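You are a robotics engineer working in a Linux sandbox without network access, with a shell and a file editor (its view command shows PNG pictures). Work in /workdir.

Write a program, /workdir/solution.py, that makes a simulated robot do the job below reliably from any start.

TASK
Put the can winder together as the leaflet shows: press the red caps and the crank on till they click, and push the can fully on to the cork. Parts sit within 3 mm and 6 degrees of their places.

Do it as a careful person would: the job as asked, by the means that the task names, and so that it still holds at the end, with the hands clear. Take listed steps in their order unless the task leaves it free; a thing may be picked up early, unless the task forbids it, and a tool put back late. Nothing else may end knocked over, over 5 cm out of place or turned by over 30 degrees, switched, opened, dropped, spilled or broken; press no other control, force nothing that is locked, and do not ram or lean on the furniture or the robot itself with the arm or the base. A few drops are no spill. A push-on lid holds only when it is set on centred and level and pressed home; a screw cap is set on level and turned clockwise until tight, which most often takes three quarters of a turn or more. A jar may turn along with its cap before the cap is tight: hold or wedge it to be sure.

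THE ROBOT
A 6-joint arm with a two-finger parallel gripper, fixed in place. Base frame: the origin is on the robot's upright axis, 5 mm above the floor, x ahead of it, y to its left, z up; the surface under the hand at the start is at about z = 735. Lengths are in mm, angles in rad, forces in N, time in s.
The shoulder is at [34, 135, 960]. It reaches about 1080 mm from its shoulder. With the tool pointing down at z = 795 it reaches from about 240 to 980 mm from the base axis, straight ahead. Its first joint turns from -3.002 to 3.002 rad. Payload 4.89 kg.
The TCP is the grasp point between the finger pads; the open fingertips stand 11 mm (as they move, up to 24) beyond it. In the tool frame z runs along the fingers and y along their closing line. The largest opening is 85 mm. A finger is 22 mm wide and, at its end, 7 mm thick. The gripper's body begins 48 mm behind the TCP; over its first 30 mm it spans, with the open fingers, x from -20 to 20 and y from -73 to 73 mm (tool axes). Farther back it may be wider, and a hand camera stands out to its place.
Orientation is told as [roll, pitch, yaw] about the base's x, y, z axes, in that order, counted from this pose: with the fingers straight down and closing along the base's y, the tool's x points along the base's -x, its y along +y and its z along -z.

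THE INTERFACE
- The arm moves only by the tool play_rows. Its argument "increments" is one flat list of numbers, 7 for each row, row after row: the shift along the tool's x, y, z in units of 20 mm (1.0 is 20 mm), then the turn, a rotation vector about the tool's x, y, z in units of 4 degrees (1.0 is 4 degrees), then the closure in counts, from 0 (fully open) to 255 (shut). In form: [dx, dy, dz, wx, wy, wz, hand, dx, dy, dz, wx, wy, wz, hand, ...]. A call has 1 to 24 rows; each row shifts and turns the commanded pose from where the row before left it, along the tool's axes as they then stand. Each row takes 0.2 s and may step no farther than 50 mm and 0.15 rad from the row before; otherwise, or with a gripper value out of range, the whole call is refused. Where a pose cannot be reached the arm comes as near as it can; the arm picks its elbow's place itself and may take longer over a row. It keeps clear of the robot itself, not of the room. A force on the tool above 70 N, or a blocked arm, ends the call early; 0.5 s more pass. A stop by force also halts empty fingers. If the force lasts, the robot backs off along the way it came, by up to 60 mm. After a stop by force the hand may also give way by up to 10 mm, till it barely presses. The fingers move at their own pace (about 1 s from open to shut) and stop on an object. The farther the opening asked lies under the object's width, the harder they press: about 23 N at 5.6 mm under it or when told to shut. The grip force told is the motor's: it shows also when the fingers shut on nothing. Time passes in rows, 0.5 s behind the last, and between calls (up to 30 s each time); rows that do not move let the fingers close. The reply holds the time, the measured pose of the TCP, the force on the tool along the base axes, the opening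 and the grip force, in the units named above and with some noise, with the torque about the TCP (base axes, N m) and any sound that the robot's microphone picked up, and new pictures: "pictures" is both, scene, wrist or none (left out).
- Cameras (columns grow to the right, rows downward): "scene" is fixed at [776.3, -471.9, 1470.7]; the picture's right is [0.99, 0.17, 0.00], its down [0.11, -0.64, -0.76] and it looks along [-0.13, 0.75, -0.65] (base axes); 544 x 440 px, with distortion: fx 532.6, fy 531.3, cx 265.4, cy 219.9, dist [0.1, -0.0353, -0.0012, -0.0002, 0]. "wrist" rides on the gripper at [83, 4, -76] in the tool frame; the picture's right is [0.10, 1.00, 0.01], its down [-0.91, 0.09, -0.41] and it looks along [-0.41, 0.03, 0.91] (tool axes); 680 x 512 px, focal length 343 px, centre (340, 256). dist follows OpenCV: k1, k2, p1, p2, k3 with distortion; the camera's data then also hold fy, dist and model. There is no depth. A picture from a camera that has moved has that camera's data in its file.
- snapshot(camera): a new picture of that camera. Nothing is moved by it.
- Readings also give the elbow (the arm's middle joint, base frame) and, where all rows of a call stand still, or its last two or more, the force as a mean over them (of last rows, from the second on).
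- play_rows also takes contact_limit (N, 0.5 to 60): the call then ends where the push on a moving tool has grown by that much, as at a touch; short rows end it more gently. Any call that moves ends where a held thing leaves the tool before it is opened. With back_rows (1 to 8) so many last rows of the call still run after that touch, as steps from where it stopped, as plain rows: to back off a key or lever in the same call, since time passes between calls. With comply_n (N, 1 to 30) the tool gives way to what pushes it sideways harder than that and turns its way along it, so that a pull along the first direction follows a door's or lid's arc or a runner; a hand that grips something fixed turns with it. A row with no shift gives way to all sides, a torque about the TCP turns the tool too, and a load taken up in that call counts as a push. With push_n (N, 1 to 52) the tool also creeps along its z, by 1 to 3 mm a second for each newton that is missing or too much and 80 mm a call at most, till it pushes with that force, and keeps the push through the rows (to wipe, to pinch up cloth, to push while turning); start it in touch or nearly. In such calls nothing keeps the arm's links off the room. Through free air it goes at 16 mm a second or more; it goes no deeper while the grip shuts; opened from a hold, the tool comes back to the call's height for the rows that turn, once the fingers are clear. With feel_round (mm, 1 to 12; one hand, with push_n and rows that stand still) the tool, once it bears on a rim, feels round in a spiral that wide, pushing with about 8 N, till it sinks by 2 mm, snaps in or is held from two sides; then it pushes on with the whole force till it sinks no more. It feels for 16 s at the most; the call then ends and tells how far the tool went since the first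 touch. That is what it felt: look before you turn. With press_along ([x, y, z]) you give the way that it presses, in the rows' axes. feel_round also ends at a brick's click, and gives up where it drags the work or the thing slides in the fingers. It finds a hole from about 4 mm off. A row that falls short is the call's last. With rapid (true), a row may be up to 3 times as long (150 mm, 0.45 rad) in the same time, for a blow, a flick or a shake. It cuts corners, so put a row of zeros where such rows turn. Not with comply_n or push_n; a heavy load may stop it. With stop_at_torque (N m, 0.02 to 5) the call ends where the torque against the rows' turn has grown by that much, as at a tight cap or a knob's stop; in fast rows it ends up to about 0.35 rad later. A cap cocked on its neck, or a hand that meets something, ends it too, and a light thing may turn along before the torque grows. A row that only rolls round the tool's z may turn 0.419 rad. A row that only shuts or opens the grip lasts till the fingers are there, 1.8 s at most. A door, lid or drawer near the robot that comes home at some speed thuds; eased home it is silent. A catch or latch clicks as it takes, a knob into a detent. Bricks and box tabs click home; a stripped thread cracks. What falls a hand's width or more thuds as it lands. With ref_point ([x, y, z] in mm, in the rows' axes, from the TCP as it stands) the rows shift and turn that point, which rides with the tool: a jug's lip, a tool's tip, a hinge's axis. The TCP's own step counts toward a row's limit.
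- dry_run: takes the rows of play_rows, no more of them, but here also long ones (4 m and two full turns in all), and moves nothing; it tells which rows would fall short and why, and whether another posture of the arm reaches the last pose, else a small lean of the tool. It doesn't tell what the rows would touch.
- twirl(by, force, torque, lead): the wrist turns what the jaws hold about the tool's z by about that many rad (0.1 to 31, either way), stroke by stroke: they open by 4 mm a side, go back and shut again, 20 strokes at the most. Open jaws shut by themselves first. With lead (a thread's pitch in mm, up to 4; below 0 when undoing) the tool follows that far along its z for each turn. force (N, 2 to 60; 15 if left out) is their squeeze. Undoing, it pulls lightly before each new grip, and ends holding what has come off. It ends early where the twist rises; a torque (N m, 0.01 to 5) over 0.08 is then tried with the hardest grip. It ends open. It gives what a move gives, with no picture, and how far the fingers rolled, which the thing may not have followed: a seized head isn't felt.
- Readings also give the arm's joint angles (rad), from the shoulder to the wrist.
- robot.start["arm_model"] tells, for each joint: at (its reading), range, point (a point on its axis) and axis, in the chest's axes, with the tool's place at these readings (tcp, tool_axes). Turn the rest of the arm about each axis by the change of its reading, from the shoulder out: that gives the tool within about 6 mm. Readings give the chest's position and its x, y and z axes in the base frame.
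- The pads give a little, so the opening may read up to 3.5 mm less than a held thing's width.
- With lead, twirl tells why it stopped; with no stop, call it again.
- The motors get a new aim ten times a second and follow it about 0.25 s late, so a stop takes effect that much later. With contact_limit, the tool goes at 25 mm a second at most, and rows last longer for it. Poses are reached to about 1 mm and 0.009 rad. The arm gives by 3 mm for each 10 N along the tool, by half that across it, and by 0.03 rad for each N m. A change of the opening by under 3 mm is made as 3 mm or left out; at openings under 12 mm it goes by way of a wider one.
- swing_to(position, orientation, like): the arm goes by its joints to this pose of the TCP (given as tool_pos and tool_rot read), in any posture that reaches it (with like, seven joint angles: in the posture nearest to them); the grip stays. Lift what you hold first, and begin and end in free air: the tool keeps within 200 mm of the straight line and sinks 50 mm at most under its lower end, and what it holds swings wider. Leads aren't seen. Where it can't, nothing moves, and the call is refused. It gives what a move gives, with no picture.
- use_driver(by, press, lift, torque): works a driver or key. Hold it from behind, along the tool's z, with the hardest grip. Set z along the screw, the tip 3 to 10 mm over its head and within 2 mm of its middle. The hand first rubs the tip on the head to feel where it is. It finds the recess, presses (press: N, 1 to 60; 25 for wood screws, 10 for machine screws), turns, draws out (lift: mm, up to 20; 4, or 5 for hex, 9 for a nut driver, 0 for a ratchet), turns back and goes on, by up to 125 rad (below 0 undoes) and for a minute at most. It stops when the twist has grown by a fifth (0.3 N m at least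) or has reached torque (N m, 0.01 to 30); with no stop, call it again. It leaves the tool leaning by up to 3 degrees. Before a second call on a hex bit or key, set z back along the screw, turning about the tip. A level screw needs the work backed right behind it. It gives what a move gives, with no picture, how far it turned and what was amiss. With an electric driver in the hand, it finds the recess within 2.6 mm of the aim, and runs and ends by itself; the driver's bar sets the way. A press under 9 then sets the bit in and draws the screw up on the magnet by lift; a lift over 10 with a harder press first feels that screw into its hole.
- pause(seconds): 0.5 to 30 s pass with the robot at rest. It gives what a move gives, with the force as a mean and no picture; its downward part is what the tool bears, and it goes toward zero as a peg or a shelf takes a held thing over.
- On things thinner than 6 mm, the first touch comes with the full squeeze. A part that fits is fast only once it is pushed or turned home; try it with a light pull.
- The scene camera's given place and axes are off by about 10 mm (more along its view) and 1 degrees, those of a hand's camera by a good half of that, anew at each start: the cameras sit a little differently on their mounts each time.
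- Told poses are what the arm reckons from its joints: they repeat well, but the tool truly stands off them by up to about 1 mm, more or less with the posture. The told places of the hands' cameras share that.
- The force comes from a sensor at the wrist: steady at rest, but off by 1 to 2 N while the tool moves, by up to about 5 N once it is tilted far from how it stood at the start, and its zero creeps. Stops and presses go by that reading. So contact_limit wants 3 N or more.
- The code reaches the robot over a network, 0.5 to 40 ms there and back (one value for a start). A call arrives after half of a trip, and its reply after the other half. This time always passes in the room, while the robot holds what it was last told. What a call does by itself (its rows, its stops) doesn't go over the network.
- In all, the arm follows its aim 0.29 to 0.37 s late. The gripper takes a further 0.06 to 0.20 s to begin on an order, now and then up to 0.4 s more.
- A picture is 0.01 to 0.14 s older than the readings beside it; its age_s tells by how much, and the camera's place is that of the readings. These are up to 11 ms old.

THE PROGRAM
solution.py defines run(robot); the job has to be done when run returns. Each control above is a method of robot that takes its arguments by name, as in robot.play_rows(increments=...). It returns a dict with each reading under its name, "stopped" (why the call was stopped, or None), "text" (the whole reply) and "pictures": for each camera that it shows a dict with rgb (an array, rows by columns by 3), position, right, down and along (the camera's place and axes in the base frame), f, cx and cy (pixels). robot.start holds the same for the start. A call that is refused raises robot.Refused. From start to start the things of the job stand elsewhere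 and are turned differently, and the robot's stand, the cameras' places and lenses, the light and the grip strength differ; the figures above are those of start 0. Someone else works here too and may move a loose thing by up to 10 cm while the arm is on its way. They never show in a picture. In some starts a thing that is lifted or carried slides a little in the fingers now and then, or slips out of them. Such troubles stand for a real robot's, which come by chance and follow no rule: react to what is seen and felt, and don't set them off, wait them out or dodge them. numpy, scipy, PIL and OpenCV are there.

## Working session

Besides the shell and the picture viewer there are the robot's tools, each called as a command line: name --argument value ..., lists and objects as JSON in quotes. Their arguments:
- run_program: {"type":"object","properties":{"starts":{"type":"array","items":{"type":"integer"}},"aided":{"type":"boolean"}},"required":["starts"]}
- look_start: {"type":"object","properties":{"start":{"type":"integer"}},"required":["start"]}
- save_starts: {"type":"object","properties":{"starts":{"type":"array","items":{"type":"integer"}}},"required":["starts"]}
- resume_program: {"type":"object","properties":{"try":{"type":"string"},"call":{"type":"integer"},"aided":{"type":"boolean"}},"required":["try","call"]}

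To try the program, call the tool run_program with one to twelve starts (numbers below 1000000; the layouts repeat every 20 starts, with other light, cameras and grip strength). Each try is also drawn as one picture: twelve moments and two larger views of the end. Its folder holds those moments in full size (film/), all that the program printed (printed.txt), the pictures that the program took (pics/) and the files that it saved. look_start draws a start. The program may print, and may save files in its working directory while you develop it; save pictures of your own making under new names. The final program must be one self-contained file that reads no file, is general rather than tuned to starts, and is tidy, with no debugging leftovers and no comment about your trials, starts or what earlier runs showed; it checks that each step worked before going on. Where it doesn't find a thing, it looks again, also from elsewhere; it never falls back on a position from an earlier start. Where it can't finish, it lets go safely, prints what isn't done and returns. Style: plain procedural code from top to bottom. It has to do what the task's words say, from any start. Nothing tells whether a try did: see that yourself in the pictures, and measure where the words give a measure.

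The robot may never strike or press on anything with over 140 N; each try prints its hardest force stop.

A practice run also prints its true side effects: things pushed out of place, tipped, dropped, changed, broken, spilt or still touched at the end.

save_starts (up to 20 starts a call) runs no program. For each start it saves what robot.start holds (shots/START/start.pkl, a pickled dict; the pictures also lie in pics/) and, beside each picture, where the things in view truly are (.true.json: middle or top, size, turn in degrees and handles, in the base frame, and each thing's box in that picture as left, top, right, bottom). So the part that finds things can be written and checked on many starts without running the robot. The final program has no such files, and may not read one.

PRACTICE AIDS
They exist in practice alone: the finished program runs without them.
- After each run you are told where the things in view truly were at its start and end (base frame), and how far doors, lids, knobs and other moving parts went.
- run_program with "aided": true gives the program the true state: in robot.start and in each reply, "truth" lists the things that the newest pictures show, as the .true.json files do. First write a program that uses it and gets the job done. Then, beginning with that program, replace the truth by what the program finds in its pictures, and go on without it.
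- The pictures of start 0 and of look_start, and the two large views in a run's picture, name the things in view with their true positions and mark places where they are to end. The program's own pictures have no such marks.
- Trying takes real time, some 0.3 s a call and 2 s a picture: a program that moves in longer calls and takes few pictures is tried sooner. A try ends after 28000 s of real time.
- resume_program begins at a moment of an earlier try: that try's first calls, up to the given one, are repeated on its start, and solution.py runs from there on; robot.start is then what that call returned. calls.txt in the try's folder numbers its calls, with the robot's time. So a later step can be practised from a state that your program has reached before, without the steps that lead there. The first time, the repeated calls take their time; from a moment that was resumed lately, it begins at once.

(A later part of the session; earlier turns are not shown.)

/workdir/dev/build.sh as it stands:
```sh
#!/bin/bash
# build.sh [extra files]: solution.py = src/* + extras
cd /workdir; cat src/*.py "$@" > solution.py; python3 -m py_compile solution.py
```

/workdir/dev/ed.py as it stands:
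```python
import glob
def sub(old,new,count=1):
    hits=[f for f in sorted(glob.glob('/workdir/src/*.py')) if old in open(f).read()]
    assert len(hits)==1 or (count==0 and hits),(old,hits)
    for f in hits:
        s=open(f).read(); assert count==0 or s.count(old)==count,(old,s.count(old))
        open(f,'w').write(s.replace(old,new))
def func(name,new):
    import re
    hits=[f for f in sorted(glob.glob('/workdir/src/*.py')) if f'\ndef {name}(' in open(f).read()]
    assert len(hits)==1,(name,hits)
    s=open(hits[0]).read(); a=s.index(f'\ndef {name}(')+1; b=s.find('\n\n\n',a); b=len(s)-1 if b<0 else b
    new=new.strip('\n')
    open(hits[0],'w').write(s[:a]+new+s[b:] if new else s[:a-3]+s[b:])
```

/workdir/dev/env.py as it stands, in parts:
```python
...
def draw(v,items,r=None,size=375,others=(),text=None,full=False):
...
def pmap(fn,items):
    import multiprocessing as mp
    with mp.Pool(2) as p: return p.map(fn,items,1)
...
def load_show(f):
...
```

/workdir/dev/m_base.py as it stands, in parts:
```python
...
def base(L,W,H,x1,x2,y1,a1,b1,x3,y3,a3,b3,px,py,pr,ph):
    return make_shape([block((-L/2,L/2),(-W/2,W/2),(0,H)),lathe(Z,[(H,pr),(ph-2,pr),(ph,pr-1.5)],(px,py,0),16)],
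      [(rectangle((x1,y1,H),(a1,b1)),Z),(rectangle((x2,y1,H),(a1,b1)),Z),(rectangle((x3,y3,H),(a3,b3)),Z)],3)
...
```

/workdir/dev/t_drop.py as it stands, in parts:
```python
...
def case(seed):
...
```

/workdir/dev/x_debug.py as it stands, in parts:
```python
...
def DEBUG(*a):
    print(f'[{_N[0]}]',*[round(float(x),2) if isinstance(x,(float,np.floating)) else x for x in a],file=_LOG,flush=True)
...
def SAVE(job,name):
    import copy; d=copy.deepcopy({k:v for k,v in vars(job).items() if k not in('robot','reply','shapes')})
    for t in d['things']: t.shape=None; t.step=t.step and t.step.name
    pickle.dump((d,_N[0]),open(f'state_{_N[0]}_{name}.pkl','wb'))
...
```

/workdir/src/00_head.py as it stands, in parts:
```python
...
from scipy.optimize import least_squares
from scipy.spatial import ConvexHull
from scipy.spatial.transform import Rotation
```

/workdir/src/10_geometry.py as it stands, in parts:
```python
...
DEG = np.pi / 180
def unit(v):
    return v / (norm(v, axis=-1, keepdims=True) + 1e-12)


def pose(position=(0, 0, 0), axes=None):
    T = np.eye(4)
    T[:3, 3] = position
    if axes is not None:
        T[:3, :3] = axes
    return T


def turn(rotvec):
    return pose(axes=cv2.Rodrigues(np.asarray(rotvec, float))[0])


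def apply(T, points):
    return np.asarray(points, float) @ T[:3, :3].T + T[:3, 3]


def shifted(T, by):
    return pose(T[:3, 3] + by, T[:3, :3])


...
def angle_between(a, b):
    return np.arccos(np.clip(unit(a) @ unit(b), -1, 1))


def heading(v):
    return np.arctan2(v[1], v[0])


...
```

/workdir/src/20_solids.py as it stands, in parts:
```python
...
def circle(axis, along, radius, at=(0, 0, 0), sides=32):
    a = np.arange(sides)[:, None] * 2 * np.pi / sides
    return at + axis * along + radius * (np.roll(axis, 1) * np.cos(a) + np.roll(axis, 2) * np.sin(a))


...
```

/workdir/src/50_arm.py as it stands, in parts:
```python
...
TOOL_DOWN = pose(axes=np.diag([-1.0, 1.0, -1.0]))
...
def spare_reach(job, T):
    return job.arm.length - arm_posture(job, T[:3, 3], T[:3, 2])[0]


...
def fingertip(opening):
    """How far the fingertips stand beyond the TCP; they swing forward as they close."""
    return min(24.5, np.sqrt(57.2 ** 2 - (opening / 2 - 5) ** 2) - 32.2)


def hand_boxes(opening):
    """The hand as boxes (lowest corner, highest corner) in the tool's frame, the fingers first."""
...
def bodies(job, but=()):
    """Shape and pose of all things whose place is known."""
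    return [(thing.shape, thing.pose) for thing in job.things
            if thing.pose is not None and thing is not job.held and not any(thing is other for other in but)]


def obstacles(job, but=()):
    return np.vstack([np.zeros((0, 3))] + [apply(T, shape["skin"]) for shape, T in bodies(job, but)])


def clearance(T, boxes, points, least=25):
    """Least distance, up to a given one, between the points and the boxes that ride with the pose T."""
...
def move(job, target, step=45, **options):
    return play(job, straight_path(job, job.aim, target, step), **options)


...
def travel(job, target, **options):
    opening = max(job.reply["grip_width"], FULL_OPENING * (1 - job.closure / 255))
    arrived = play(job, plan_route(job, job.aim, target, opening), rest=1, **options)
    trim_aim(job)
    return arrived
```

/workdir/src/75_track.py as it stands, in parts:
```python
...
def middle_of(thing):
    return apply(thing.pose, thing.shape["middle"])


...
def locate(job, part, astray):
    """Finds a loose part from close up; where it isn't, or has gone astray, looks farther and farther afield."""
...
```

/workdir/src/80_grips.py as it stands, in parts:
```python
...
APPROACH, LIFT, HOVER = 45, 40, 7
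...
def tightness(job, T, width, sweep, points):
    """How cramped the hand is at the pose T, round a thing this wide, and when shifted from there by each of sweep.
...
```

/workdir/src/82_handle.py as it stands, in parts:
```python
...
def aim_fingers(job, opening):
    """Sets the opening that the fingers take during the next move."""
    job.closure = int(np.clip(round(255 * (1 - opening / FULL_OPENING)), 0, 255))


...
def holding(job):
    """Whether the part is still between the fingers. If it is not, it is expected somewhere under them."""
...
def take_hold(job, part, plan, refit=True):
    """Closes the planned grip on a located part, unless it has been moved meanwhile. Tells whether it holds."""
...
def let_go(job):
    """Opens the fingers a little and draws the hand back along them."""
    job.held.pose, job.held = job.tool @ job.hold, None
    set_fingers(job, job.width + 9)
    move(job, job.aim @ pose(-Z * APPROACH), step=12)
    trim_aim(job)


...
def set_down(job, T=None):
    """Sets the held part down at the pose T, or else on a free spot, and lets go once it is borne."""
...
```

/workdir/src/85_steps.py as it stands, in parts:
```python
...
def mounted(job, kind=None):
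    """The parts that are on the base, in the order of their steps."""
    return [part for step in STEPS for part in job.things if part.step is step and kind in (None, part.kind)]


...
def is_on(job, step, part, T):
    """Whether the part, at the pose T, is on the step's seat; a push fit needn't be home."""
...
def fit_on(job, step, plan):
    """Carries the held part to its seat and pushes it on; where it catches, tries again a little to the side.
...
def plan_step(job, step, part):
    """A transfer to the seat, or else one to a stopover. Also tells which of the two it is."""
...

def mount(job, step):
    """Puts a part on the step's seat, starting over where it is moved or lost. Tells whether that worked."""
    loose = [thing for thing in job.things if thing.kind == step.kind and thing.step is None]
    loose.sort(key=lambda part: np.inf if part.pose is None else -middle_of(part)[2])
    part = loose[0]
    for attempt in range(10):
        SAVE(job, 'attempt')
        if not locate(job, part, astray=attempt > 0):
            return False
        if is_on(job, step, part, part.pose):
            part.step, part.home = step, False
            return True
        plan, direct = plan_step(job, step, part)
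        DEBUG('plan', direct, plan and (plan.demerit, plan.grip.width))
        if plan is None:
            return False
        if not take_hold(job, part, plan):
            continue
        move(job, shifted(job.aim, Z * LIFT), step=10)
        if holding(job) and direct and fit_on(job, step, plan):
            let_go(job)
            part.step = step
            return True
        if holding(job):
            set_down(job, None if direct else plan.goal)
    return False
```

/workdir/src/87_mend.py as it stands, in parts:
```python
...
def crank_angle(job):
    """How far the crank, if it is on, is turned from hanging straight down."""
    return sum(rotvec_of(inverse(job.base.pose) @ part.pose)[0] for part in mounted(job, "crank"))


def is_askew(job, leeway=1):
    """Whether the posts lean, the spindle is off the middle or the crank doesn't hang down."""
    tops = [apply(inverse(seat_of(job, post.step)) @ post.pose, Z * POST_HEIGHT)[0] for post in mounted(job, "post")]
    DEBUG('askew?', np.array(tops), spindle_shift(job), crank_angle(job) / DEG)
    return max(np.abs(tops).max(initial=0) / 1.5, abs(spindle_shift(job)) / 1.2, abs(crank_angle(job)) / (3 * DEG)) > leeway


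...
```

```bash
cd /workdir && grep -E "askew|rolled|TRUE_UP" runs/020_start2/log.txt | cut -c1-120 | sed -n 5,40p; echo; awk -F'[][]' '$2>=165 && $2<=330' runs/020_start27/log.txt | grep -vE "search|check post|base 0" | cut -c1-130 | grep -E "askew|rolled|POP|PRESS|STANDS|\[(23[0-9]|24[0-9]|27[01]|295|31[0-9]|32[0-2])\]"
```

```text
[138] askew? [0.24 0.22] 0.02 0.0
[166] askew? [-0.04  0.07] 0.01 -4.85
[166] TRUE_UP True
[176] rolled [-0.13  0.1  -0.47] None
[181] askew? [ 0.12 -0.1 ] 0.3 -4.94
[181] TRUE_UP True
[187] rolled [-0.17 -0.35  0.03] None
[192] askew? [0.26 0.09] -0.29 -4.75
[192] TRUE_UP True
[198] rolled [-0.67 -0.19 -0.25] None
[203] askew? [0.24 0.02] 0.13 -4.67
[235] askew? [ 0.81 -5.22] -4.98 -5.36
[235] TRUE_UP True
[240] rolled [ 0.26 -1.17  0.12] None
[245] askew? [-0.06 -0.41] -0.21 -4.7
[245] TRUE_UP True
[251] rolled [ 0.32 -0.04 -0.17] None
[256] askew? [ 0.06 -0.34] 0.26 -4.73
[256] TRUE_UP True
[263] rolled [ 0.38  0.05 -0.24] None
[268] askew? [ 0.04 -0.39] -0.15 -4.95
[296] askew? [ 0.24 -0.34] -0.27 -4.7
[296] TRUE_UP True
[302] rolled [-0.64 -0.1  -0.2 ] None
[307] askew? [ 0.04 -0.4 ] -0.6 -4.86
[307] TRUE_UP True
[317] rolled [ 0.22  0.22 -0.45] None
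[322] askew? [ 0.28 -0.36] 0.62 -0.39
[353] askew? [ 0.13 -0.31] 0.48 -2.98
[354] askew? [ 0.13 -0.31] 0.48 -2.98

[171] askew? [-1.05 -0.25] 0.56 73.09
[181] rolled [-0.07  1.07  0.04] None
[186] askew? [-0.54 -0.18] -0.38 33.06
[192] rolled [ 0.53  0.5  -0.44] None
[197] askew? [-0.5  -0.13] -0.07 -0.15
[230] push [-1.67 -0.18 -0.33] [ 5.4  -0.38 -0.92] None 45.1
[231] push [-1.67 -0.18 -0.33] [ 5.3  -0.42 -0.97] None 45.1
[232] push [-3.36 -0.39 -0.23] [ 5.11 -0.54 -0.48] None 45.1
[233] push [-4.17  0.21 -0.33] [ 4.83 -0.85 -0.39] None 45.1
[234] push [-4.58  0.05 -0.33] [ 4.97 -0.5  -0.38] None 45.1
[235] push [-6.35  0.05 -0.13] [ 5.28 -0.46 -0.81] None 45.1
[236] push [-7.2   0.02 -0.23] [ 5.36 -1.04 -0.77] None 45.1
[237] push [-8.26 -0.09 -0.23] [ 5.77 -0.78 -0.66] None 45.1
[238] POP
[238] POP
[238] push [-9.26  0.15 -0.23] [ 5.79 -0.29 -1.05] pop 45.1
[239] push [-10.1   -0.03  -0.53] [ 6.6  -0.2  -1.08] snap 45.1
[245] check can 0.8 0.75 [-6.58 -0.28 -0.73] [-0.4  -0.35 -0.22]
[245] check crank 0.71 0.42 [-6.34 -0.15  0.39] [ 0.16  1.32 -0.41]
[245] check cap at the can's end 0.68 0.82 [ 1.64 -0.44  0.18] [0.53 0.07 0.4 ]
[245] check cap at the crank's end 0.73 0.83 [-5.63 -0.42  0.71] [-0.27 -2.39  0.16]
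[245] check spindle 0.73 0.52 [-6.04 -0.24  2.06] [-0.03  0.79  0.1 ]
[245] FINAL pos 0,-1,0 pos -3,0,0 spi -7,0,-1 cap -6,0,0 cap 1,-1,0 cra -7,0,1 can -7,-1,-2 gui 292,-96,-12 spo 148,-60,-28
[245] askew? [ 1.1  -6.32] -6.04 0.16
[245] PRESS cap True
[248] push [0.49 0.12 2.93] [-0.36 -1.08  0.19] None 0.0
[249] push [ 0.29 -0.1   0.73] [-0.22 -1.01  0.33] None 0.0
[270] check can 0.82 0.76 [-2.84 -0.17 -0.64] [-0.31 -0.65 -0.69]
[270] check crank 0.77 0.43 [-2.75  0.9  -0.37] [-0.01  0.8  -0.64]
[270] check cap at the can's end 0.7 0.85 [ 0.95 -0.32  0.22] [-0.2  -0.51 -0.24]
[270] check cap at the crank's end 0.76 0.84 [-1.24  0.66  0.29] [-0.3   0.67  0.23]
[270] check spindle 0.77 0.53 [-2.09  1.49  0.25] [-0.02 -0.03 -0.67]
[270] FINAL pos 0,-1,-1 pos -1,1,0 spi -3,1,0 cap -1,1,0 cap 0,0,0 cra -3,1,-1 can -3,0,0 gui 292,-96,-12 spo 148,-60,-28
[270] askew? [ 0.85 -1.61] -2.09 -0.01
[270] PRESS cap True
[295] check can 0.83 0.76 [-2.51  0.8  -0.48] [-0.3  -0.62 -0.1 ]
[295] check crank 0.76 0.43 [-2.21  0.74 -0.9 ] [-0.1   0.8  -0.22]
[295] check cap at the can's end 0.71 0.84 [0.86 0.43 0.14] [-0.34 -0.2  -0.23]
[295] check cap at the crank's end 0.75 0.84 [-0.51  0.54  0.32] [-0.22  0.62  0.1 ]
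[295] check spindle 0.75 0.52 [-1.62  1.21  0.21] [-0.04 -0.12 -0.31]
[295] FINAL pos 0,1,-1 pos -1,1,0 spi -3,1,0 cap -1,1,0 cap 0,1,0 cra -3,1,-1 can -3,1,0 gui 292,-96,-12 spo 148,-60,-28
[295] askew? [ 0.86 -0.75] -1.62 -0.1
[295] PRESS can True
[310] push [-5.65 -0.99 -0.59] [ 1.92 -0.6   0.01] None 0.0
[311] push [-6.51 -0.88 -0.39] [ 2.6  -0.87 -0.38] None 0.0
[312] push [-7.08 -0.76 -0.29] [ 3.17 -0.97 -0.51] None 0.0
[313] push [-7.51 -0.64 -0.49] [ 3.56 -1.02 -0.35] None 0.0
[314] push [-8.5  -0.54 -0.19] [ 5.24 -1.36  0.03] None 0.0
[315] push [-9.01 -0.34 -0.29] [ 6.02 -1.42  1.15] None 0.0
[316] push [-9.58 -0.09  0.01] [ 6.54 -1.34 -0.19] None 0.0
[317] push [-9.91 -0.88 -0.09] [ 8.05 -1.18  0.48] None 0.0
[322] check can 0.83 0.76 [-4.88  0.74 -0.7 ] [-0.17 -0.14 -0.28]
[322] check crank 0.7 0.43 [-4.53  0.77 -0.02] [ 0.08  1.18 -0.41]
[322] check cap at the can's end 0.72 0.84 [1.18 0.41 0.23] [-0.35 -0.3  -0.05]
[322] check cap at the crank's end 0.74 0.83 [-3.57  0.5   0.56] [-0.34 -1.    0.21]
[322] check spindle 0.76 0.53 [-3.92  1.53  0.82] [-0.03  0.17 -0.44]
[322] FINAL pos 0,0,-1 pos -2,0,0 spi -4,1,0 cap -3,0,0 cap 1,-1,0 cra -5,0,1 can -4,-1,-1 gui 293,-97,-12 spo 149,-60,-28
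[322] askew? [ 1.24 -3.97] -3.92 0.08
[322] TRUE_UP True
[328] rolled [ 0.57 -0.21 -0.2 ] None
```

```bash
cd /workdir && grep -E "check crank|FINAL" runs/020_start2/log.txt | tail -22 | sed -E 's/pos.*(spi [^ ]*).*(cra [^ ]*).*/\1 \2/' | paste - - | cut -c1-130; cat > /tmp/v1.py <<'E'
import sys; sys.path.insert(0,'/workdir/dev')
from env import *
R=[]
for c in (192,322):
    job,V,p,T,tr=load_show(glob.glob(f'/workdir/runs/020_start2/d*@{c}.pkl')[0]); p=mounted(job,'crank')[0]
    tr=tr['things'] if isinstance(tr,dict) else tr; print([t for t in tr if t['name']=='crank'])
    R.append(np.hstack([draw(v,[(p.shape,p.pose)],size=400,others=bodies(job,but=[p,job.work_board])) for v in V]))
cv2.imwrite('/workdir/view/a.png',np.vstack(R))
E
python3 /tmp/v1.py
```

```text
[181] check crank 0.73 0.4 [-0.21 -0.15 -0.55] [-4.94  0.77 -0.57]	[181] FINAL spi 0,0,1 cra -1,-2,1
[192] check crank 0.74 0.41 [-0.81  0.18 -0.49] [-4.75  0.67 -0.43]	[192] FINAL spi -1,1,1 cra -1,-1,1
[203] check crank 0.73 0.4 [-0.48  0.01 -0.39] [-4.67  0.6  -0.56]	[203] FINAL spi 0,0,0 cra -1,-2,1
[235] check crank 0.7 0.38 [-5.57  0.42  0.7 ] [-5.36  1.2  -0.62]	[235] FINAL spi -6,0,1 cra -6,-2,2
[245] check crank 0.71 0.41 [-0.92  0.64 -0.47] [-4.7   0.64 -0.61]	[245] FINAL spi -1,1,1 cra -1,-1,1
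[256] check crank 0.76 0.41 [-0.29 -0.05 -0.42] [-4.73  0.85 -0.41]	[256] FINAL spi 0,0,1 cra -1,-1,1
[268] check crank 0.74 0.4 [-0.88 -0.04 -0.78] [-4.95  0.68 -0.35]	[268] FINAL spi -1,0,1 cra -1,-1,1
[296] check crank 0.72 0.4 [-1.   -0.57 -0.43] [-4.7   0.63 -0.52]	[296] FINAL spi -1,0,1 cra -1,-1,1
[307] check crank 0.73 0.41 [-1.3  -0.43 -0.57] [-4.86  0.61 -0.55]	[307] FINAL spi -1,0,1 cra -2,-2,1
[322] check crank 0.73 0.42 [-0.14 -0.09 -0.82] [-0.39  0.67 -0.52]	[322] FINAL spi 0,0,1 cra -1,-1,1
[353] check crank 0.72 0.41 [-0.07 -0.08 -0.39] [-2.98  0.61 -0.11]	[353] FINAL spi 0,0,1 cra -1,-1,1
[{'name': 'crank', 'centre': [409.0, 481.0, 836.0], 'size': [68.0, 24.0, 51.0], 'yaw': 48.0, 'tilt': 90, 'foot_top_z': [801.0, 871.0]}]
[{'name': 'crank', 'centre': [410.0, 481.0, 836.0], 'size': [68.0, 24.0, 51.0], 'yaw': 45.0, 'tilt': 90, 'foot_top_z': [801.0, 870.0]}]
```

View /workdir/view/a.png

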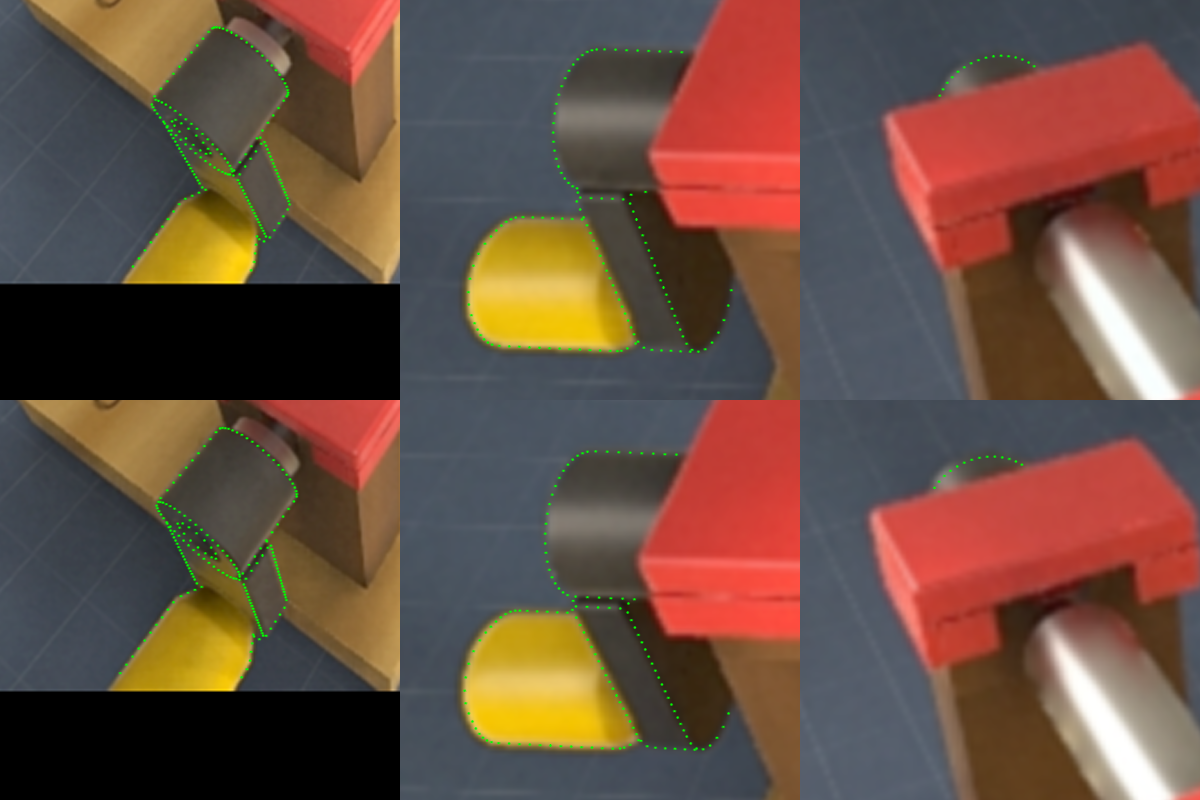

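```bash
cd /workdir && pkill -f t_drop; cat > /tmp/e1.py <<'E'
import sys; sys.path.insert(0,'/workdir/dev')
from ed import *
sub('abs(crank_angle(job)) / (3 * DEG)','abs(crank_angle(job)) / (5.2 * DEG)')
sub('from scipy.spatial import ConvexHull','from scipy.spatial import ConvexHull, KDTree')
open('/workdir/src/80_grips.py','a').write('''

def plan_nudge(job, part):
    """For a part that no grip can take: a pose for the shut fingers behind it, and their shift toward more room."""
    points = obstacles(job, but=[part, job.work_board])
    skin, middle = apply(part.pose, part.shape["skin"]), middle_of(part)
    standing = points[points[:, 2] > skin[:, 2].min() + 3]
    walls, floor_plan = KDTree(standing), KDTree(standing[:, :2])
    gap, pushes = min(4, walls.query(skin)[0].min() - 0.5), []
    for way in circle(Z, 0, 1, sides=24):
        lengths = itertools.takewhile(lambda by: walls.query(skin + way * by)[0].min() > gap, range(5, 61, 5))
        length = max(lengths, default=0)
        room = floor_plan.query((skin + way * length)[:, :2])[0].clip(0, 80).mean()
        if length > 10:
            pushes.append((room + min(0, spare_reach(job, shifted(TOOL_DOWN, middle + way * length))), length, way))
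    low = np.r_[middle[:2], max(skin[:, 2].min() + 4, middle[2] - 8)]
    for _, length, way in sorted(pushes, key=lambda push: -push[0]):
        for lean, toward, roll, back in itertools.product((0, 20, 40, 55), range(0, 360, 45), range(4), (14, 26)):
            T = pose(low + way * (((skin - middle) @ way).min() - back) + Z * 8 * np.sin(lean * DEG))
            T = T @ turn(Z * (heading(way) + toward * DEG)) @ turn(-Y * lean * DEG) @ turn(Z * roll * np.pi / 2)
            T, shift = T @ TOOL_DOWN @ pose(-Z * fingertip(0)), way * (length + back - 10)
            if (tightness(job, T, 0, [shift, shift / 2, -T[:3, 2] * APPROACH], points)[0] < np.inf
                    and clearance(T, hand_boxes(0), skin) > 2):
                return T, shift
    return None
''')
open('/workdir/src/82_handle.py','a').write('''

def nudge(job, part):
    """Pushes a part out of a cramped place with the shut fingers. Tells whether there was a way to try that."""
    plan = plan_nudge(job, part)
    DEBUG('NUDGE', plan and plan[1])
    if plan is None:
        return False
    start, shift = plan
    above = start @ pose(-Z * APPROACH)
    aim_fingers(job, 0)
    if travel(job, above):
        if move(job, start, step=5, contact_limit=5):
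            move(job, shifted(start, shift), step=4, contact_limit=5)
            move(job, start, step=10)
        move(job, above, step=12)
    return True
''')
func('mount','''
def mount(job, step):
    """Puts a part on the step's seat, starting over where it is moved or lost. Tells whether that worked."""
    loose = [thing for thing in job.things if thing.kind == step.kind and thing.step is None]
    loose.sort(key=lambda part: np.inf if part.pose is None else -middle_of(part)[2])
    for part in loose:
        for attempt in range(14):
            SAVE(job, 'attempt')
            if not locate(job, part, astray=attempt > 0):
                break
            if is_on(job, step, part, part.pose):
                part.step, part.home = step, False
                return True
            plan, direct = plan_step(job, step, part)
            DEBUG('plan', direct, plan and (plan.demerit, plan.grip.width))
            if plan is None and not nudge(job, part):
                break
            if plan is None or not take_hold(job, part, plan):
                continue
            move(job, shifted(job.aim, Z * LIFT), step=10)
            if holding(job) and direct and fit_on(job, step, plan):
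                let_go(job)
                part.step = step
                return True
            if holding(job):
                set_down(job, None if direct else plan.goal)
    return False
''')
E
python3 /tmp/e1.py; grep NONE /tmp/drop2.txt | tail -n +7; cat > dev/t_nudge.py <<'E'
from t_drop import *
def two(seed):
    job,step,p,k=case(seed); out=f'{seed} {p.kind}'
    for i in range(3):
        t0=time.time(); pl=plan_nudge(job,p)
        if not pl: return out+' NO NUDGE %.0fs'%(time.time()-t0)
        out+=f' shift {(pl[1]@job.base.pose[:3,:3]).round()} tilt {angle_between(-pl[0][:3,2],Z)/DEG:.0f} {time.time()-t0:.0f}s'
        p.pose=shifted(p.pose,pl[1]-unit(pl[1])*10)
        if plan_step(job,step,p)[0]: return out+' ok'
    return out+' STILL'
print('\n'.join(pmap(two,list(map(int,sys.argv[1:])))))
E
cd dev; timeout 550 python3 t_nudge.py 21 $(grep NONE /tmp/drop2.txt | cut -d' ' -f1)
```

```text
21 spool shift [76.  3.  0.] tilt 20 0s ok
112 can shift [-58. -50.  -0.] tilt 55 2s ok
116 cap shift [-5. 28.  0.] tilt 40 1s shift [ 8. 23.  0.] tilt 55 1s shift [ -6. -18.  -0.] tilt 20 1s STILL
194 can shift [-7. 33.  0.] tilt 55 2s ok
248 can shift [  0. -76.   0.] tilt 55 1s ok
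264 can shift [-72.  26.  -0.] tilt 20 0s ok
336 guide shift [61. 19. -0.] tilt 20 1s ok
```

```bash
cd /workdir && cat > /tmp/e1.py <<'E'
import sys; sys.path.insert(0,'/workdir/dev')
from ed import *
sub('''    gap, pushes = min(4, walls.query(skin)[0].min() - 0.5), []
''','''    core, pushes = middle + 0.7 * (skin - middle), []
''')
sub('walls.query(skin + way * by)[0].min() > gap','walls.query(core + way * by)[0].min() > 3')
sub('max(skin[:, 2].min() + 4, middle[2] - 8)]','skin[:, 2].min() + 5]')
sub('+ Z * 8 * np.sin(lean * DEG))','+ Z * 10 * np.sin(lean * DEG))')
E
python3 /tmp/e1.py; cd dev; timeout 550 python3 t_nudge.py 21 $(grep NONE /tmp/drop2.txt | cut -d' ' -f1); cat > x_nudge.py <<'E'


_plan_step=plan_step; _seen=set()
def plan_step(job,step,part):
    if part.kind in('cap','spool','post') and part.kind not in _seen:
        _seen.add(part.kind); return None,False
    return _plan_step(job,step,part)
E
cd ..; dev/build.sh dev/x_debug.py dev/x_nudge.py
```

```text
21 spool shift [76.  3.  0.] tilt 20 1s ok
112 can shift [-21. -60.  -0.] tilt 55 1s ok
116 cap shift [13. 37.  0.] tilt 40 2s shift [-25. -36.   0.] tilt 40 2s shift [ 5. 64.  0.] tilt 55 1s ok
194 can shift [ 2. 39.  0.] tilt 55 3s ok
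248 can shift [ 17. -62.   0.] tilt 55 0s ok
264 can shift [-72.  26.  -0.] tilt 20 1s ok
336 guide shift [61. 19. -0.] tilt 20 1s ok
```

run_program --starts '[41]' --aided true

```text
start 41: the program ran to its end; ended at 790 s after 339 calls; force stops 0; side effects: none; picture: runs/021_start41/film.png
truly, at the start (base frame, mm): slotted post middle [768.0, 151.0, 800.0], turned 129.0 degrees; slotted post middle [618.0, 117.0, 751.0], turned 112.0 degrees; winder spindle middle [332.0, 530.0, 773.0], turned -130.0 degrees; edged can middle [704.0, 222.0, 773.0], turned 50.0 degrees; twine spool middle [719.0, 310.0, 778.0], turned -55.0 degrees; green twine guide middle [806.0, 172.0, 793.0], turned 118.0 degrees; red post cap middle [392.0, 580.0, 758.0], turned -17.0 degrees; red post cap middle [399.0, 740.0, 758.0], turned 119.0 degrees; crank middle [462.0, 584.0, 761.0], turned 10.0 degrees
truly, at the end (base frame, mm): slotted post middle [563.0, 409.0, 811.0], turned 140.0 degrees; slotted post middle [498.0, 464.0, 811.0], turned 140.0 degrees; winder spindle middle [551.0, 420.0, 848.0], turned 50.0 degrees; edged can middle [608.0, 372.0, 848.0], turned -131.0 degrees; twine spool middle [668.0, 419.0, 806.0], turned -81.0 degrees; green twine guide middle [626.0, 461.0, 804.0], turned 140.0 degrees; red post cap middle [498.0, 464.0, 861.0], turned -40.0 degrees; red post cap middle [563.0, 409.0, 861.0], turned 139.0 degrees; crank middle [466.0, 492.0, 827.0], turned 49.0 degrees; winder base middle [590.0, 435.0, 788.0], turned -40.0 degrees; blue work board middle [577.0, 433.0, 760.0], turned -40.0 degrees; can winder leaflet middle [765.0, 603.0, 874.0], turned -41.0 degrees
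The can winder is assembled.
```

```bash
cd /workdir && python3 dev/brief.py 021; grep -A6 NUDGE runs/021_start41/log.txt | grep -E "NUDGE|stopped|locate" | cut -c1-120; dev/build.sh dev/x_debug.py
```

```text
021_start41 |pos stop@11NONE NUDGE[@11 |pos |spi |cap stop@95NONE NUDGE[-3@95 11Ns |cap LOSTcap@137 stop@143 stop@163 11Ns |cra 1Ns |can 7N TU@264 |gui |spo stop@302NONE NUDGE[73@302 ROUTEsho@307 |Non 
     pos 1,0,0 pos 0,0,0 spi 0,1,0 cap 0,0,1 cap 1,0,1 cra 0,1,0 can 0,1,0 gui 1,0,0 spo 0,-1,0 >> OK
[11] NUDGE [ -0. -64.   0.]
[22] locate post 2 0.83 [0.5 0.2]
[95] NUDGE [-38.    65.82   0.  ]
[99] stopped stopped in row 11: the force on the tool changed by as much 
[107] locate cap 2 0.69 [0.2 0.1]
[302] NUDGE [73.41 19.67  0.  ]
[312] locate spool 2 0.91 [0.6 0. ]
```

```bash
cd /workdir && dev/build.sh dev/x_debug.py && grep -c "_plan_step" solution.py; grep -n "^def nudge\|^def plan_nudge" solution.py; pgrep -fa "t_drop|t_nudge"; ls runs | tail -3; grep "^\[\(98\|99\|100\)\]" runs/021_start41/replies.txt | cut -c1-330; grep ROUTE runs/02*/log.txt runs/019*/log.txt
```

```text
0
318:def nudged(T, x, about):
1333:def plan_nudge(job, part):
1470:def nudge(job, part):
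020_start27
020_start32
021_start41
[98] play_rows {'contact_limit': 5} 9 t: 241.5 | tool_pos: [418.5, 535.1, 779.8] | tool_rot: [-0.002, 0.003, -2.62] | force: [0.1, -0.1, 0.2] | moment: [-0.01, 0.0, 0.02] | grip_width: 0.0 | finger_force: 11.6
[99] play_rows {'contact_limit': 5} 20 t: 244.2 | tool_pos: [401.4, 564.1, 779.4] | tool_rot: [-0.003, 0.002, -2.62] | force: [-0.1, -0.1, -0.3] | moment: [0.0, -0.01, 0.01] | grip_width: 0.0 | finger_force: 12.2 | stopped in row 11: the force on the tool changed by as much as was asked; the commanded pose now lies on the row's 
[100] play_rows {} 4 t: 245.7 | tool_pos: [418.8, 534.7, 780.3] | tool_rot: [0.005, 0.0, -2.611] | force: [-0.4, -0.1, 0.1] | moment: [0.0, -0.06, 0.01] | grip_width: 0.0 | finger_force: 11.8
runs/020_start18/log.txt:[11] ROUTE shortfall 11.62
runs/020_start18/log.txt:[19] ROUTE shortfall 5.25
runs/021_start41/log.txt:[307] ROUTE shortfall 0.2
runs/019_start38/log.txt:[36] ROUTE shortfall 7.97
runs/019_start38/log.txt:[45] ROUTE shortfall 1.89
```

run_program --starts '[40,42,43,44,45,46,47,48,49,50]' --aided true

```text
start 40: the program ran to its end; ended at 645 s after 322 calls; force stops 0; side effects: none; picture: runs/022_start40/film.png
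truly, at the start (base frame, mm): slotted post middle [601.0, 251.0, 793.0], turned 67.0 degrees; slotted post middle [974.0, 36.0, 785.0], turned -171.0 degrees; winder spindle middle [446.0, 437.0, 767.0], turned -135.0 degrees; edged can middle [788.0, 102.0, 766.0], turned 45.0 degrees; twine spool middle [849.0, 169.0, 771.0], turned -170.0 degrees; green twine guide middle [894.0, 83.0, 786.0], turned -37.0 degrees; red post cap middle [534.0, 319.0, 751.0], turned -150.0 degrees; red post cap middle [449.0, 638.0, 748.0], turned -14.0 degrees; crank middle [565.0, 491.0, 755.0], turned 1.0 degrees
truly, at the end (base frame, mm): slotted post middle [664.0, 298.0, 804.0], turned -45.0 degrees; slotted post middle [604.0, 358.0, 804.0], turned 135.0 degrees; winder spindle middle [653.0, 309.0, 841.0], turned 45.0 degrees; edged can middle [705.0, 257.0, 841.0], turned -137.0 degrees; twine spool middle [771.0, 298.0, 799.0], turned -179.0 degrees; green twine guide middle [731.0, 345.0, 797.0], turned -45.0 degrees; red post cap middle [605.0, 358.0, 854.0], turned 135.0 degrees; red post cap middle [664.0, 298.0, 854.0], turned -45.0 degrees; crank middle [575.0, 388.0, 820.0], turned 43.0 degrees; winder base middle [693.0, 321.0, 781.0], turned -45.0 degrees; blue work board middle [680.0, 321.0, 753.0], turned -45.0 degrees; can winder leaflet middle [831.0, 514.0, 868.0], turned -45.0 degrees
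The can winder is assembled.

start 42: the program ran to its end; ended at 557 s after 263 calls; force stops 0; side effects: none; picture: runs/022_start42/film.png
truly, at the start (base frame, mm): slotted post middle [788.0, 218.0, 807.0], turned -128.0 degrees; slotted post middle [460.0, 312.0, 807.0], turned -147.0 degrees; winder spindle middle [271.0, 528.0, 779.0], turned -132.0 degrees; edged can middle [652.0, 190.0, 779.0], turned 48.0 degrees; twine spool middle [670.0, 324.0, 784.0], turned 167.0 degrees; green twine guide middle [763.0, 173.0, 800.0], turned 24.0 degrees; red post cap middle [307.0, 566.0, 763.0], turned -152.0 degrees; red post cap middle [347.0, 376.0, 759.0], turned -98.0 degrees; crank middle [411.0, 609.0, 766.0], turned 62.0 degrees
truly, at the end (base frame, mm): slotted post middle [444.0, 452.0, 819.0], turned 138.0 degrees; slotted post middle [509.0, 392.0, 819.0], turned 138.0 degrees; winder spindle middle [497.0, 403.0, 858.0], turned 48.0 degrees; edged can middle [555.0, 350.0, 858.0], turned 50.0 degrees; twine spool middle [623.0, 399.0, 814.0], turned -141.0 degrees; green twine guide middle [577.0, 445.0, 811.0], turned 138.0 degrees; red post cap middle [444.0, 452.0, 872.0], turned 138.0 degrees; red post cap middle [509.0, 392.0, 872.0], turned 138.0 degrees; crank middle [410.0, 482.0, 836.0], turned 46.0 degrees; winder base middle [540.0, 418.0, 794.0], turned -42.0 degrees; blue work board middle [526.0, 417.0, 765.0], turned -42.0 degrees; can winder leaflet middle [697.0, 605.0, 878.0], turned -42.0 degrees
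The can winder is assembled.

start 43: the program ran to its end; ended at 746 s after 370 calls; force stops 0; side effects: none; picture: runs/022_start43/film.png
truly, at the start (base frame, mm): slotted post middle [1055.0, -29.0, 750.0], turned -70.0 degrees; slotted post middle [763.0, 131.0, 801.0], turned 125.0 degrees; winder spindle middle [470.0, 430.0, 773.0], turned -124.0 degrees; edged can middle [820.0, 61.0, 773.0], turned 43.0 degrees; twine spool middle [855.0, 214.0, 778.0], turned 53.0 degrees; green twine guide middle [928.0, 13.0, 793.0], turned 17.0 degrees; red post cap middle [498.0, 603.0, 757.0], turned 124.0 degrees; red post cap middle [631.0, 533.0, 757.0], turned -117.0 degrees; crank middle [593.0, 471.0, 761.0], turned -178.0 degrees; winder base middle [722.0, 300.0, 788.0], turned -47.0 degrees; blue work board middle [708.0, 301.0, 759.0], turned -47.0 degrees
truly, at the end (base frame, mm): slotted post middle [631.0, 341.0, 812.0], turned -47.0 degrees; slotted post middle [690.0, 278.0, 812.0], turned 133.0 degrees; winder spindle middle [678.0, 289.0, 850.0], turned 43.0 degrees; edged can middle [730.0, 233.0, 850.0], turned -142.0 degrees; twine spool middle [801.0, 274.0, 807.0], turned 97.0 degrees; green twine guide middle [761.0, 324.0, 805.0], turned 132.0 degrees; red post cap middle [690.0, 278.0, 864.0], turned -47.0 degrees; red post cap middle [631.0, 341.0, 864.0], turned 133.0 degrees; crank middle [600.0, 374.0, 829.0], turned 39.0 degrees; winder base middle [722.0, 300.0, 788.0], turned -47.0 degrees; blue work board middle [708.0, 301.0, 759.0], turned -47.0 degrees; can winder leaflet middle [895.0, 474.0, 873.0], turned -47.0 degrees
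The can winder is assembled.

start 44: the program ran to its end; ended at 734 s after 320 calls; force stops 0; side effects: none; picture: runs/022_start44/film.png
truly, at the start (base frame, mm): slotted post middle [620.0, -373.0, 796.0], turned 127.0 degrees; slotted post middle [508.0, -284.0, 796.0], turned -5.0 degrees; winder spindle middle [519.0, 130.0, 769.0], turned -177.0 degrees; edged can middle [548.0, -358.0, 769.0], turned 3.0 degrees; twine spool middle [618.0, -305.0, 774.0], turned 88.0 degrees; green twine guide middle [613.0, -425.0, 789.0], turned -139.0 degrees; red post cap middle [689.0, 197.0, 753.0], turned -95.0 degrees; red post cap middle [697.0, 279.0, 750.0], turned -41.0 degrees; crank middle [636.0, 96.0, 756.0], turned 11.0 degrees
truly, at the end (base frame, mm): slotted post middle [585.0, -38.0, 807.0], turned 93.0 degrees; slotted post middle [589.0, -124.0, 807.0], turned -88.0 degrees; winder spindle middle [588.0, -108.0, 844.0], turned -177.0 degrees; edged can middle [592.0, -183.0, 844.0], turned -178.0 degrees; twine spool middle [670.0, -196.0, 802.0], turned 88.0 degrees; green twine guide middle [671.0, -134.0, 800.0], turned -87.0 degrees; red post cap middle [585.0, -38.0, 858.0], turned 93.0 degrees; red post cap middle [589.0, -124.0, 858.0], turned -88.0 degrees; crank middle [583.0, 5.0, 823.0], turned -177.0 degrees; winder base middle [626.0, -127.0, 783.0], turned -87.0 degrees; blue work board middle [616.0, -118.0, 755.0], turned -87.0 degrees; can winder leaflet middle [864.0, -120.0, 869.0], turned -87.0 degrees
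The can winder is assembled.

start 45: the program ran to its end; ended at 613 s after 299 calls; force stops 0; side effects: none; picture: runs/022_start45/film.png
truly, at the start (base frame, mm): slotted post middle [551.0, 129.0, 755.0], turned 119.0 degrees; slotted post middle [805.0, -26.0, 795.0], turned -145.0 degrees; winder spindle middle [434.0, 444.0, 767.0], turned -139.0 degrees; edged can middle [773.0, 63.0, 767.0], turned 41.0 degrees; twine spool middle [870.0, 222.0, 772.0], turned -162.0 degrees; green twine guide middle [856.0, 29.0, 788.0], turned 119.0 degrees; red post cap middle [448.0, 600.0, 751.0], turned -160.0 degrees; red post cap middle [590.0, 582.0, 751.0], turned 155.0 degrees; crank middle [579.0, 509.0, 754.0], turned -166.0 degrees; winder base middle [688.0, 302.0, 783.0], turned -49.0 degrees; blue work board middle [674.0, 303.0, 753.0], turned -49.0 degrees; can winder leaflet middle [867.0, 470.0, 866.0], turned -49.0 degrees
truly, at the end (base frame, mm): slotted post middle [597.0, 348.0, 807.0], turned -49.0 degrees; slotted post middle [655.0, 280.0, 807.0], turned 131.0 degrees; winder spindle middle [645.0, 293.0, 846.0], turned 41.0 degrees; edged can middle [696.0, 233.0, 846.0], turned 49.0 degrees; twine spool middle [769.0, 273.0, 802.0], turned -171.0 degrees; green twine guide middle [730.0, 325.0, 800.0], turned 131.0 degrees; red post cap middle [655.0, 280.0, 860.0], turned 131.0 degrees; red post cap middle [597.0, 348.0, 860.0], turned 131.0 degrees; crank middle [567.0, 382.0, 824.0], turned 39.0 degrees; winder base middle [688.0, 302.0, 783.0], turned -49.0 degrees; blue work board middle [674.0, 303.0, 753.0], turned -49.0 degrees; can winder leaflet middle [867.0, 470.0, 866.0], turned -49.0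 degrees
The can winder is assembled.

start 46: the program ran to its end; ended at 600 s after 272 calls; force stops 0; side effects: none; picture: runs/022_start46/film.png
truly, at the start (base frame, mm): slotted post middle [935.0, 238.0, 807.0], turned -94.0 degrees; slotted post middle [947.0, 306.0, 807.0], turned 49.0 degrees; winder spindle middle [356.0, 573.0, 778.0], turned -128.0 degrees; edged can middle [765.0, 262.0, 778.0], turned 52.0 degrees; twine spool middle [831.0, 380.0, 783.0], turned -108.0 degrees; green twine guide middle [853.0, 255.0, 799.0], turned -137.0 degrees; red post cap middle [333.0, 692.0, 762.0], turned 53.0 degrees; red post cap middle [486.0, 547.0, 762.0], turned -10.0 degrees; crank middle [482.0, 659.0, 765.0], turned 137.0 degrees
truly, at the end (base frame, mm): slotted post middle [606.0, 455.0, 819.0], turned -38.0 degrees; slotted post middle [535.0, 510.0, 819.0], turned -38.0 degrees; winder spindle middle [593.0, 464.0, 858.0], turned 52.0 degrees; edged can middle [655.0, 415.0, 858.0], turned -129.0 degrees; twine spool middle [720.0, 470.0, 813.0], turned -121.0 degrees; green twine guide middle [671.0, 513.0, 811.0], turned -38.0 degrees; red post cap middle [535.0, 510.0, 872.0], turned -38.0 degrees; red post cap middle [606.0, 455.0, 872.0], turned -38.0 degrees; crank middle [500.0, 538.0, 835.0], turned -122.0 degrees; winder base middle [635.0, 483.0, 794.0], turned -38.0 degrees; blue work board middle [621.0, 481.0, 764.0], turned -38.0 degrees; can winder leaflet middle [778.0, 682.0, 877.0], turned -38.0 degrees
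The can winder is assembled.

start 47: the program ran to its end; ended at 694 s after 322 calls; force stops 0; side effects: none; picture: runs/022_start47/film.png
truly, at the start (base frame, mm): slotted post middle [1019.0, 63.0, 782.0], turned 21.0 degrees; slotted post middle [1028.0, 171.0, 790.0], turned 123.0 degrees; winder spindle middle [502.0, 467.0, 764.0], turned -137.0 degrees; edged can middle [830.0, 120.0, 764.0], turned 43.0 degrees; twine spool middle [876.0, 168.0, 769.0], turned 92.0 degrees; green twine guide middle [909.0, 84.0, 783.0], turned 172.0 degrees; red post cap middle [565.0, 506.0, 749.0], turned 12.0 degrees; red post cap middle [498.0, 651.0, 746.0], turned -158.0 degrees; crank middle [628.0, 523.0, 752.0], turned 44.0 degrees
truly, at the end (base frame, mm): slotted post middle [657.0, 382.0, 801.0], turned -47.0 degrees; slotted post middle [714.0, 320.0, 801.0], turned 133.0 degrees; winder spindle middle [703.0, 332.0, 838.0], turned 43.0 degrees; edged can middle [753.0, 278.0, 838.0], turned -138.0 degrees; twine spool middle [820.0, 317.0, 796.0], turned 87.0 degrees; green twine guide middle [782.0, 364.0, 794.0], turned 133.0 degrees; red post cap middle [657.0, 382.0, 851.0], turned -47.0 degrees; red post cap middle [714.0, 320.0, 851.0], turned 133.0 degrees; crank middle [629.0, 414.0, 817.0], turned -135.0 degrees; winder base middle [744.0, 342.0, 778.0], turned -47.0 degrees; blue work board middle [731.0, 342.0, 751.0], turned -47.0 degrees; can winder leaflet middle [918.0, 515.0, 865.0], turned -47.0 degrees
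The can winder is assembled.

start 48: the program ran to its end; ended at 799 s after 343 calls; force stops 0; side effects: none; picture: runs/022_start48/film.png
truly, at the start (base frame, mm): slotted post middle [843.0, 60.0, 805.0], turned -94.0 degrees; slotted post middle [649.0, -13.0, 755.0], turned 84.0 degrees; winder spindle middle [459.0, 405.0, 778.0], turned -139.0 degrees; edged can middle [786.0, 37.0, 778.0], turned 41.0 degrees; twine spool middle [871.0, 184.0, 783.0], turned -178.0 degrees; green twine guide middle [879.0, -21.0, 798.0], turned 156.0 degrees; red post cap middle [426.0, 548.0, 761.0], turned -112.0 degrees; red post cap middle [496.0, 484.0, 762.0], turned 20.0 degrees; crank middle [591.0, 445.0, 765.0], turned -29.0 degrees
truly, at the end (base frame, mm): slotted post middle [673.0, 248.0, 817.0], turned -49.0 degrees; slotted post middle [617.0, 312.0, 817.0], turned 131.0 degrees; winder spindle middle [663.0, 260.0, 854.0], turned -139.0 degrees; edged can middle [712.0, 203.0, 854.0], turned -140.0 degrees; twine spool middle [783.0, 241.0, 811.0], turned 176.0 degrees; green twine guide middle [745.0, 290.0, 809.0], turned 131.0 degrees; red post cap middle [673.0, 248.0, 867.0], turned 131.0 degrees; red post cap middle [617.0, 312.0, 868.0], turned -49.0 degrees; crank middle [588.0, 346.0, 833.0], turned -135.0 degrees; winder base middle [705.0, 269.0, 793.0], turned -49.0 degrees; blue work board middle [691.0, 270.0, 764.0], turned -49.0 degrees; can winder leaflet middle [884.0, 436.0, 878.0], turned -49.0 degrees
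The can winder is assembled.

start 49: the program ran to its end; ended at 614 s after 285 calls; force stops 0; side effects: none; picture: runs/022_start49/film.png
truly, at the start (base frame, mm): slotted post middle [764.0, 73.0, 788.0], turned -107.0 degrees; slotted post middle [823.0, 184.0, 788.0], turned 146.0 degrees; winder spindle middle [332.0, 488.0, 762.0], turned 47.0 degrees; edged can middle [689.0, 168.0, 762.0], turned 47.0 degrees; twine spool middle [708.0, 260.0, 767.0], turned 143.0 degrees; green twine guide middle [773.0, 159.0, 781.0], turned -53.0 degrees; red post cap middle [345.0, 571.0, 747.0], turned 33.0 degrees; red post cap middle [417.0, 628.0, 747.0], turned 121.0 degrees; crank middle [454.0, 526.0, 750.0], turned 1.0 degrees
truly, at the end (base frame, mm): slotted post middle [555.0, 358.0, 800.0], turned 137.0 degrees; slotted post middle [493.0, 415.0, 800.0], turned 137.0 degrees; winder spindle middle [544.0, 369.0, 836.0], turned 47.0 degrees; edged can middle [598.0, 319.0, 836.0], turned -139.0 degrees; twine spool middle [663.0, 364.0, 794.0], turned 132.0 degrees; green twine guide middle [620.0, 408.0, 793.0], turned -43.0 degrees; red post cap middle [493.0, 415.0, 849.0], turned -43.0 degrees; red post cap middle [555.0, 358.0, 849.0], turned -43.0 degrees; crank middle [462.0, 443.0, 815.0], turned 45.0 degrees; winder base middle [584.0, 382.0, 776.0], turned -43.0 degrees; blue work board middle [571.0, 382.0, 748.0], turned -43.0 degrees; can winder leaflet middle [741.0, 566.0, 863.0], turned -44.0 degrees
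The can winder is assembled.

start 50: the program ran to its end; ended at 638 s after 294 calls; force stops 0; side effects: none; picture: runs/022_start50/film.png
truly, at the start (base frame, mm): slotted post middle [602.0, 257.0, 792.0], turned 137.0 degrees; slotted post middle [967.0, 92.0, 783.0], turned -71.0 degrees; winder spindle middle [361.0, 489.0, 764.0], turned -131.0 degrees; edged can middle [746.0, 166.0, 764.0], turned 49.0 degrees; twine spool middle [788.0, 289.0, 769.0], turned -5.0 degrees; green twine guide middle [853.0, 111.0, 785.0], turned 106.0 degrees; red post cap middle [427.0, 645.0, 748.0], turned 27.0 degrees; red post cap middle [307.0, 649.0, 744.0], turned 152.0 degrees; crank middle [481.0, 534.0, 751.0], turned 23.0 degrees
truly, at the end (base frame, mm): slotted post middle [600.0, 362.0, 804.0], turned 139.0 degrees; slotted post middle [533.0, 420.0, 804.0], turned -41.0 degrees; winder spindle middle [588.0, 373.0, 842.0], turned 49.0 degrees; edged can middle [646.0, 322.0, 842.0], turned -131.0 degrees; twine spool middle [710.0, 371.0, 798.0], turned -17.0 degrees; green twine guide middle [666.0, 416.0, 796.0], turned 139.0 degrees; red post cap middle [533.0, 420.0, 855.0], turned -41.0 degrees; red post cap middle [600.0, 362.0, 855.0], turned -41.0 degrees; crank middle [500.0, 449.0, 820.0], turned 44.0 degrees; winder base middle [629.0, 388.0, 779.0], turned -41.0 degrees; blue work board middle [615.0, 387.0, 750.0], turned -41.0 degrees; can winder leaflet middle [781.0, 580.0, 864.0], turned -41.0 degrees
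The can winder is assembled.
```

```bash
cd /workdir && python3 dev/brief.py 022
```

```text
022_start40 |pos |pos |spi |cap 41Ns |cap 29N PRESScap@144 46Ns |cra 2Ns |can 6N TU@231 TU@245 |gui |spo |Non 
     pos 1,0,-1 pos -1,0,-1 spi 0,0,0 cap 0,1,0 cap 1,0,0 cra -1,1,0 can 0,1,0 gui 0,1,0 spo 2,0,0 >> OK
022_start42 |pos |pos |spi |cap 20Ns |cap 30Ns |cra 2Ns |can 6N TU@202 |gui |spo |Non 
     pos 0,0,0 pos 0,0,0 spi -1,0,0 cap 0,0,1 cap 0,0,1 cra -1,-1,0 can 0,-1,0 gui -1,-1,0 spo 0,0,1 >> OK
022_start43 |pos |pos stop@34 h@42(3,4d) NH@70 h@73(4,4d) |spi |cap 16N PRESScap@142 35Ns |cap 16N PRESScap@197 35Ns |cra 2Ns TU@254 |can 6N TU@305 |gui |spo |Non 
     pos -1,0,-1 pos 0,0,-1 spi -1,-1,0 cap 0,0,1 cap -1,0,1 cra -2,-1,1 can -1,-1,0 gui -1,1,0 spo 0,0,0 >> OK
022_start44 |pos h@18(14,1d) |pos |spi |cap 13Ns |cap 15Ns |cra LOSTcra@145 MISGRASP@156 stop@162 1Ns TU@211 |can 5N TU@258 |gui h@279(2,1d) |spo |Non 
     pos 0,1,-1 pos -1,1,-1 spi -1,1,-1 cap -1,1,1 cap 0,1,1 cra -1,1,0 can -1,1,-1 gui 0,1,0 spo 0,1,0 >> OK
022_start45 |pos |pos h@45(3,0d) NH@56 |spi |cap 16Ns |cap 24Ns |cra 2Ns TU@182 |can 5N TU@234 |gui |spo |Non 
     pos 0,0,0 pos 0,1,0 spi 0,1,0 cap 0,1,1 cap 0,0,1 cra -1,0,0 can 0,0,0 gui 0,1,1 spo 1,1,1 >> OK
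022_start46 |pos |pos |spi |cap 33Ns |cap ROUTEsho@127 37Ns |cra 2Ns |can 5N TU@216 |gui |spo |Non 
     pos -1,0,-1 pos -1,-1,-1 spi 0,-1,-1 cap -1,-1,0 cap -1,0,0 cra -1,0,-1 can 0,-1,-1 gui 0,0,-1 spo 0,0,-1 >> OK
022_start47 |pos |pos |spi |cap 44Ns |cap 37Ns |cra loc@156:.61 loc@159:.61 loc@163:.59 3Ns TU@198 |can 5N TU@252 |gui |spo |Non 
     pos 1,0,-1 pos 0,0,-1 spi -1,0,0 cap 0,0,0 cap 1,0,0 cra -1,1,0 can -1,0,0 gui 0,0,-1 spo 0,0,-1 >> OK
022_start48 |pos |pos LOSTpos@51 |spi |cap 5Ns |cap 9Ns |cra LOSTcra@157 SKEWED7@163 stop@163 LOSTcra@174 SKEWED7@180 stop@180 h@193(0,0d,q0.5) 4Ns TU@233 |can 5N TU@276 |gui |spo |Non 
     pos 0,0,1 pos 1,0,1 spi 0,1,0 cap 1,0,2 cap 0,0,1 cra -1,0,1 can -1,0,0 gui 1,0,0 spo 0,1,0 >> OK
022_start49 |pos |pos |spi |cap 12Ns |cap 13Ns |cra 2Ns TU@176 |can 6N TU@224 |gui |spo |Non 
     pos -1,0,0 pos -1,0,0 spi -1,1,0 cap -1,0,1 cap -1,0,1 cra -1,0,0 can -1,0,0 gui 0,1,1 spo 1,1,0 >> OK
022_start50 |pos |pos |spi |cap 28Ns |cap 28Ns |cra 4Ns TU@185 |can 7N TU@231 |gui |spo |Non 
     pos 0,0,0 pos -1,0,0 spi -1,1,0 cap -1,0,0 cap 0,0,0 cra -1,1,0 can 0,0,0 gui 0,1,0 spo -1,-1,0 >> OK
```

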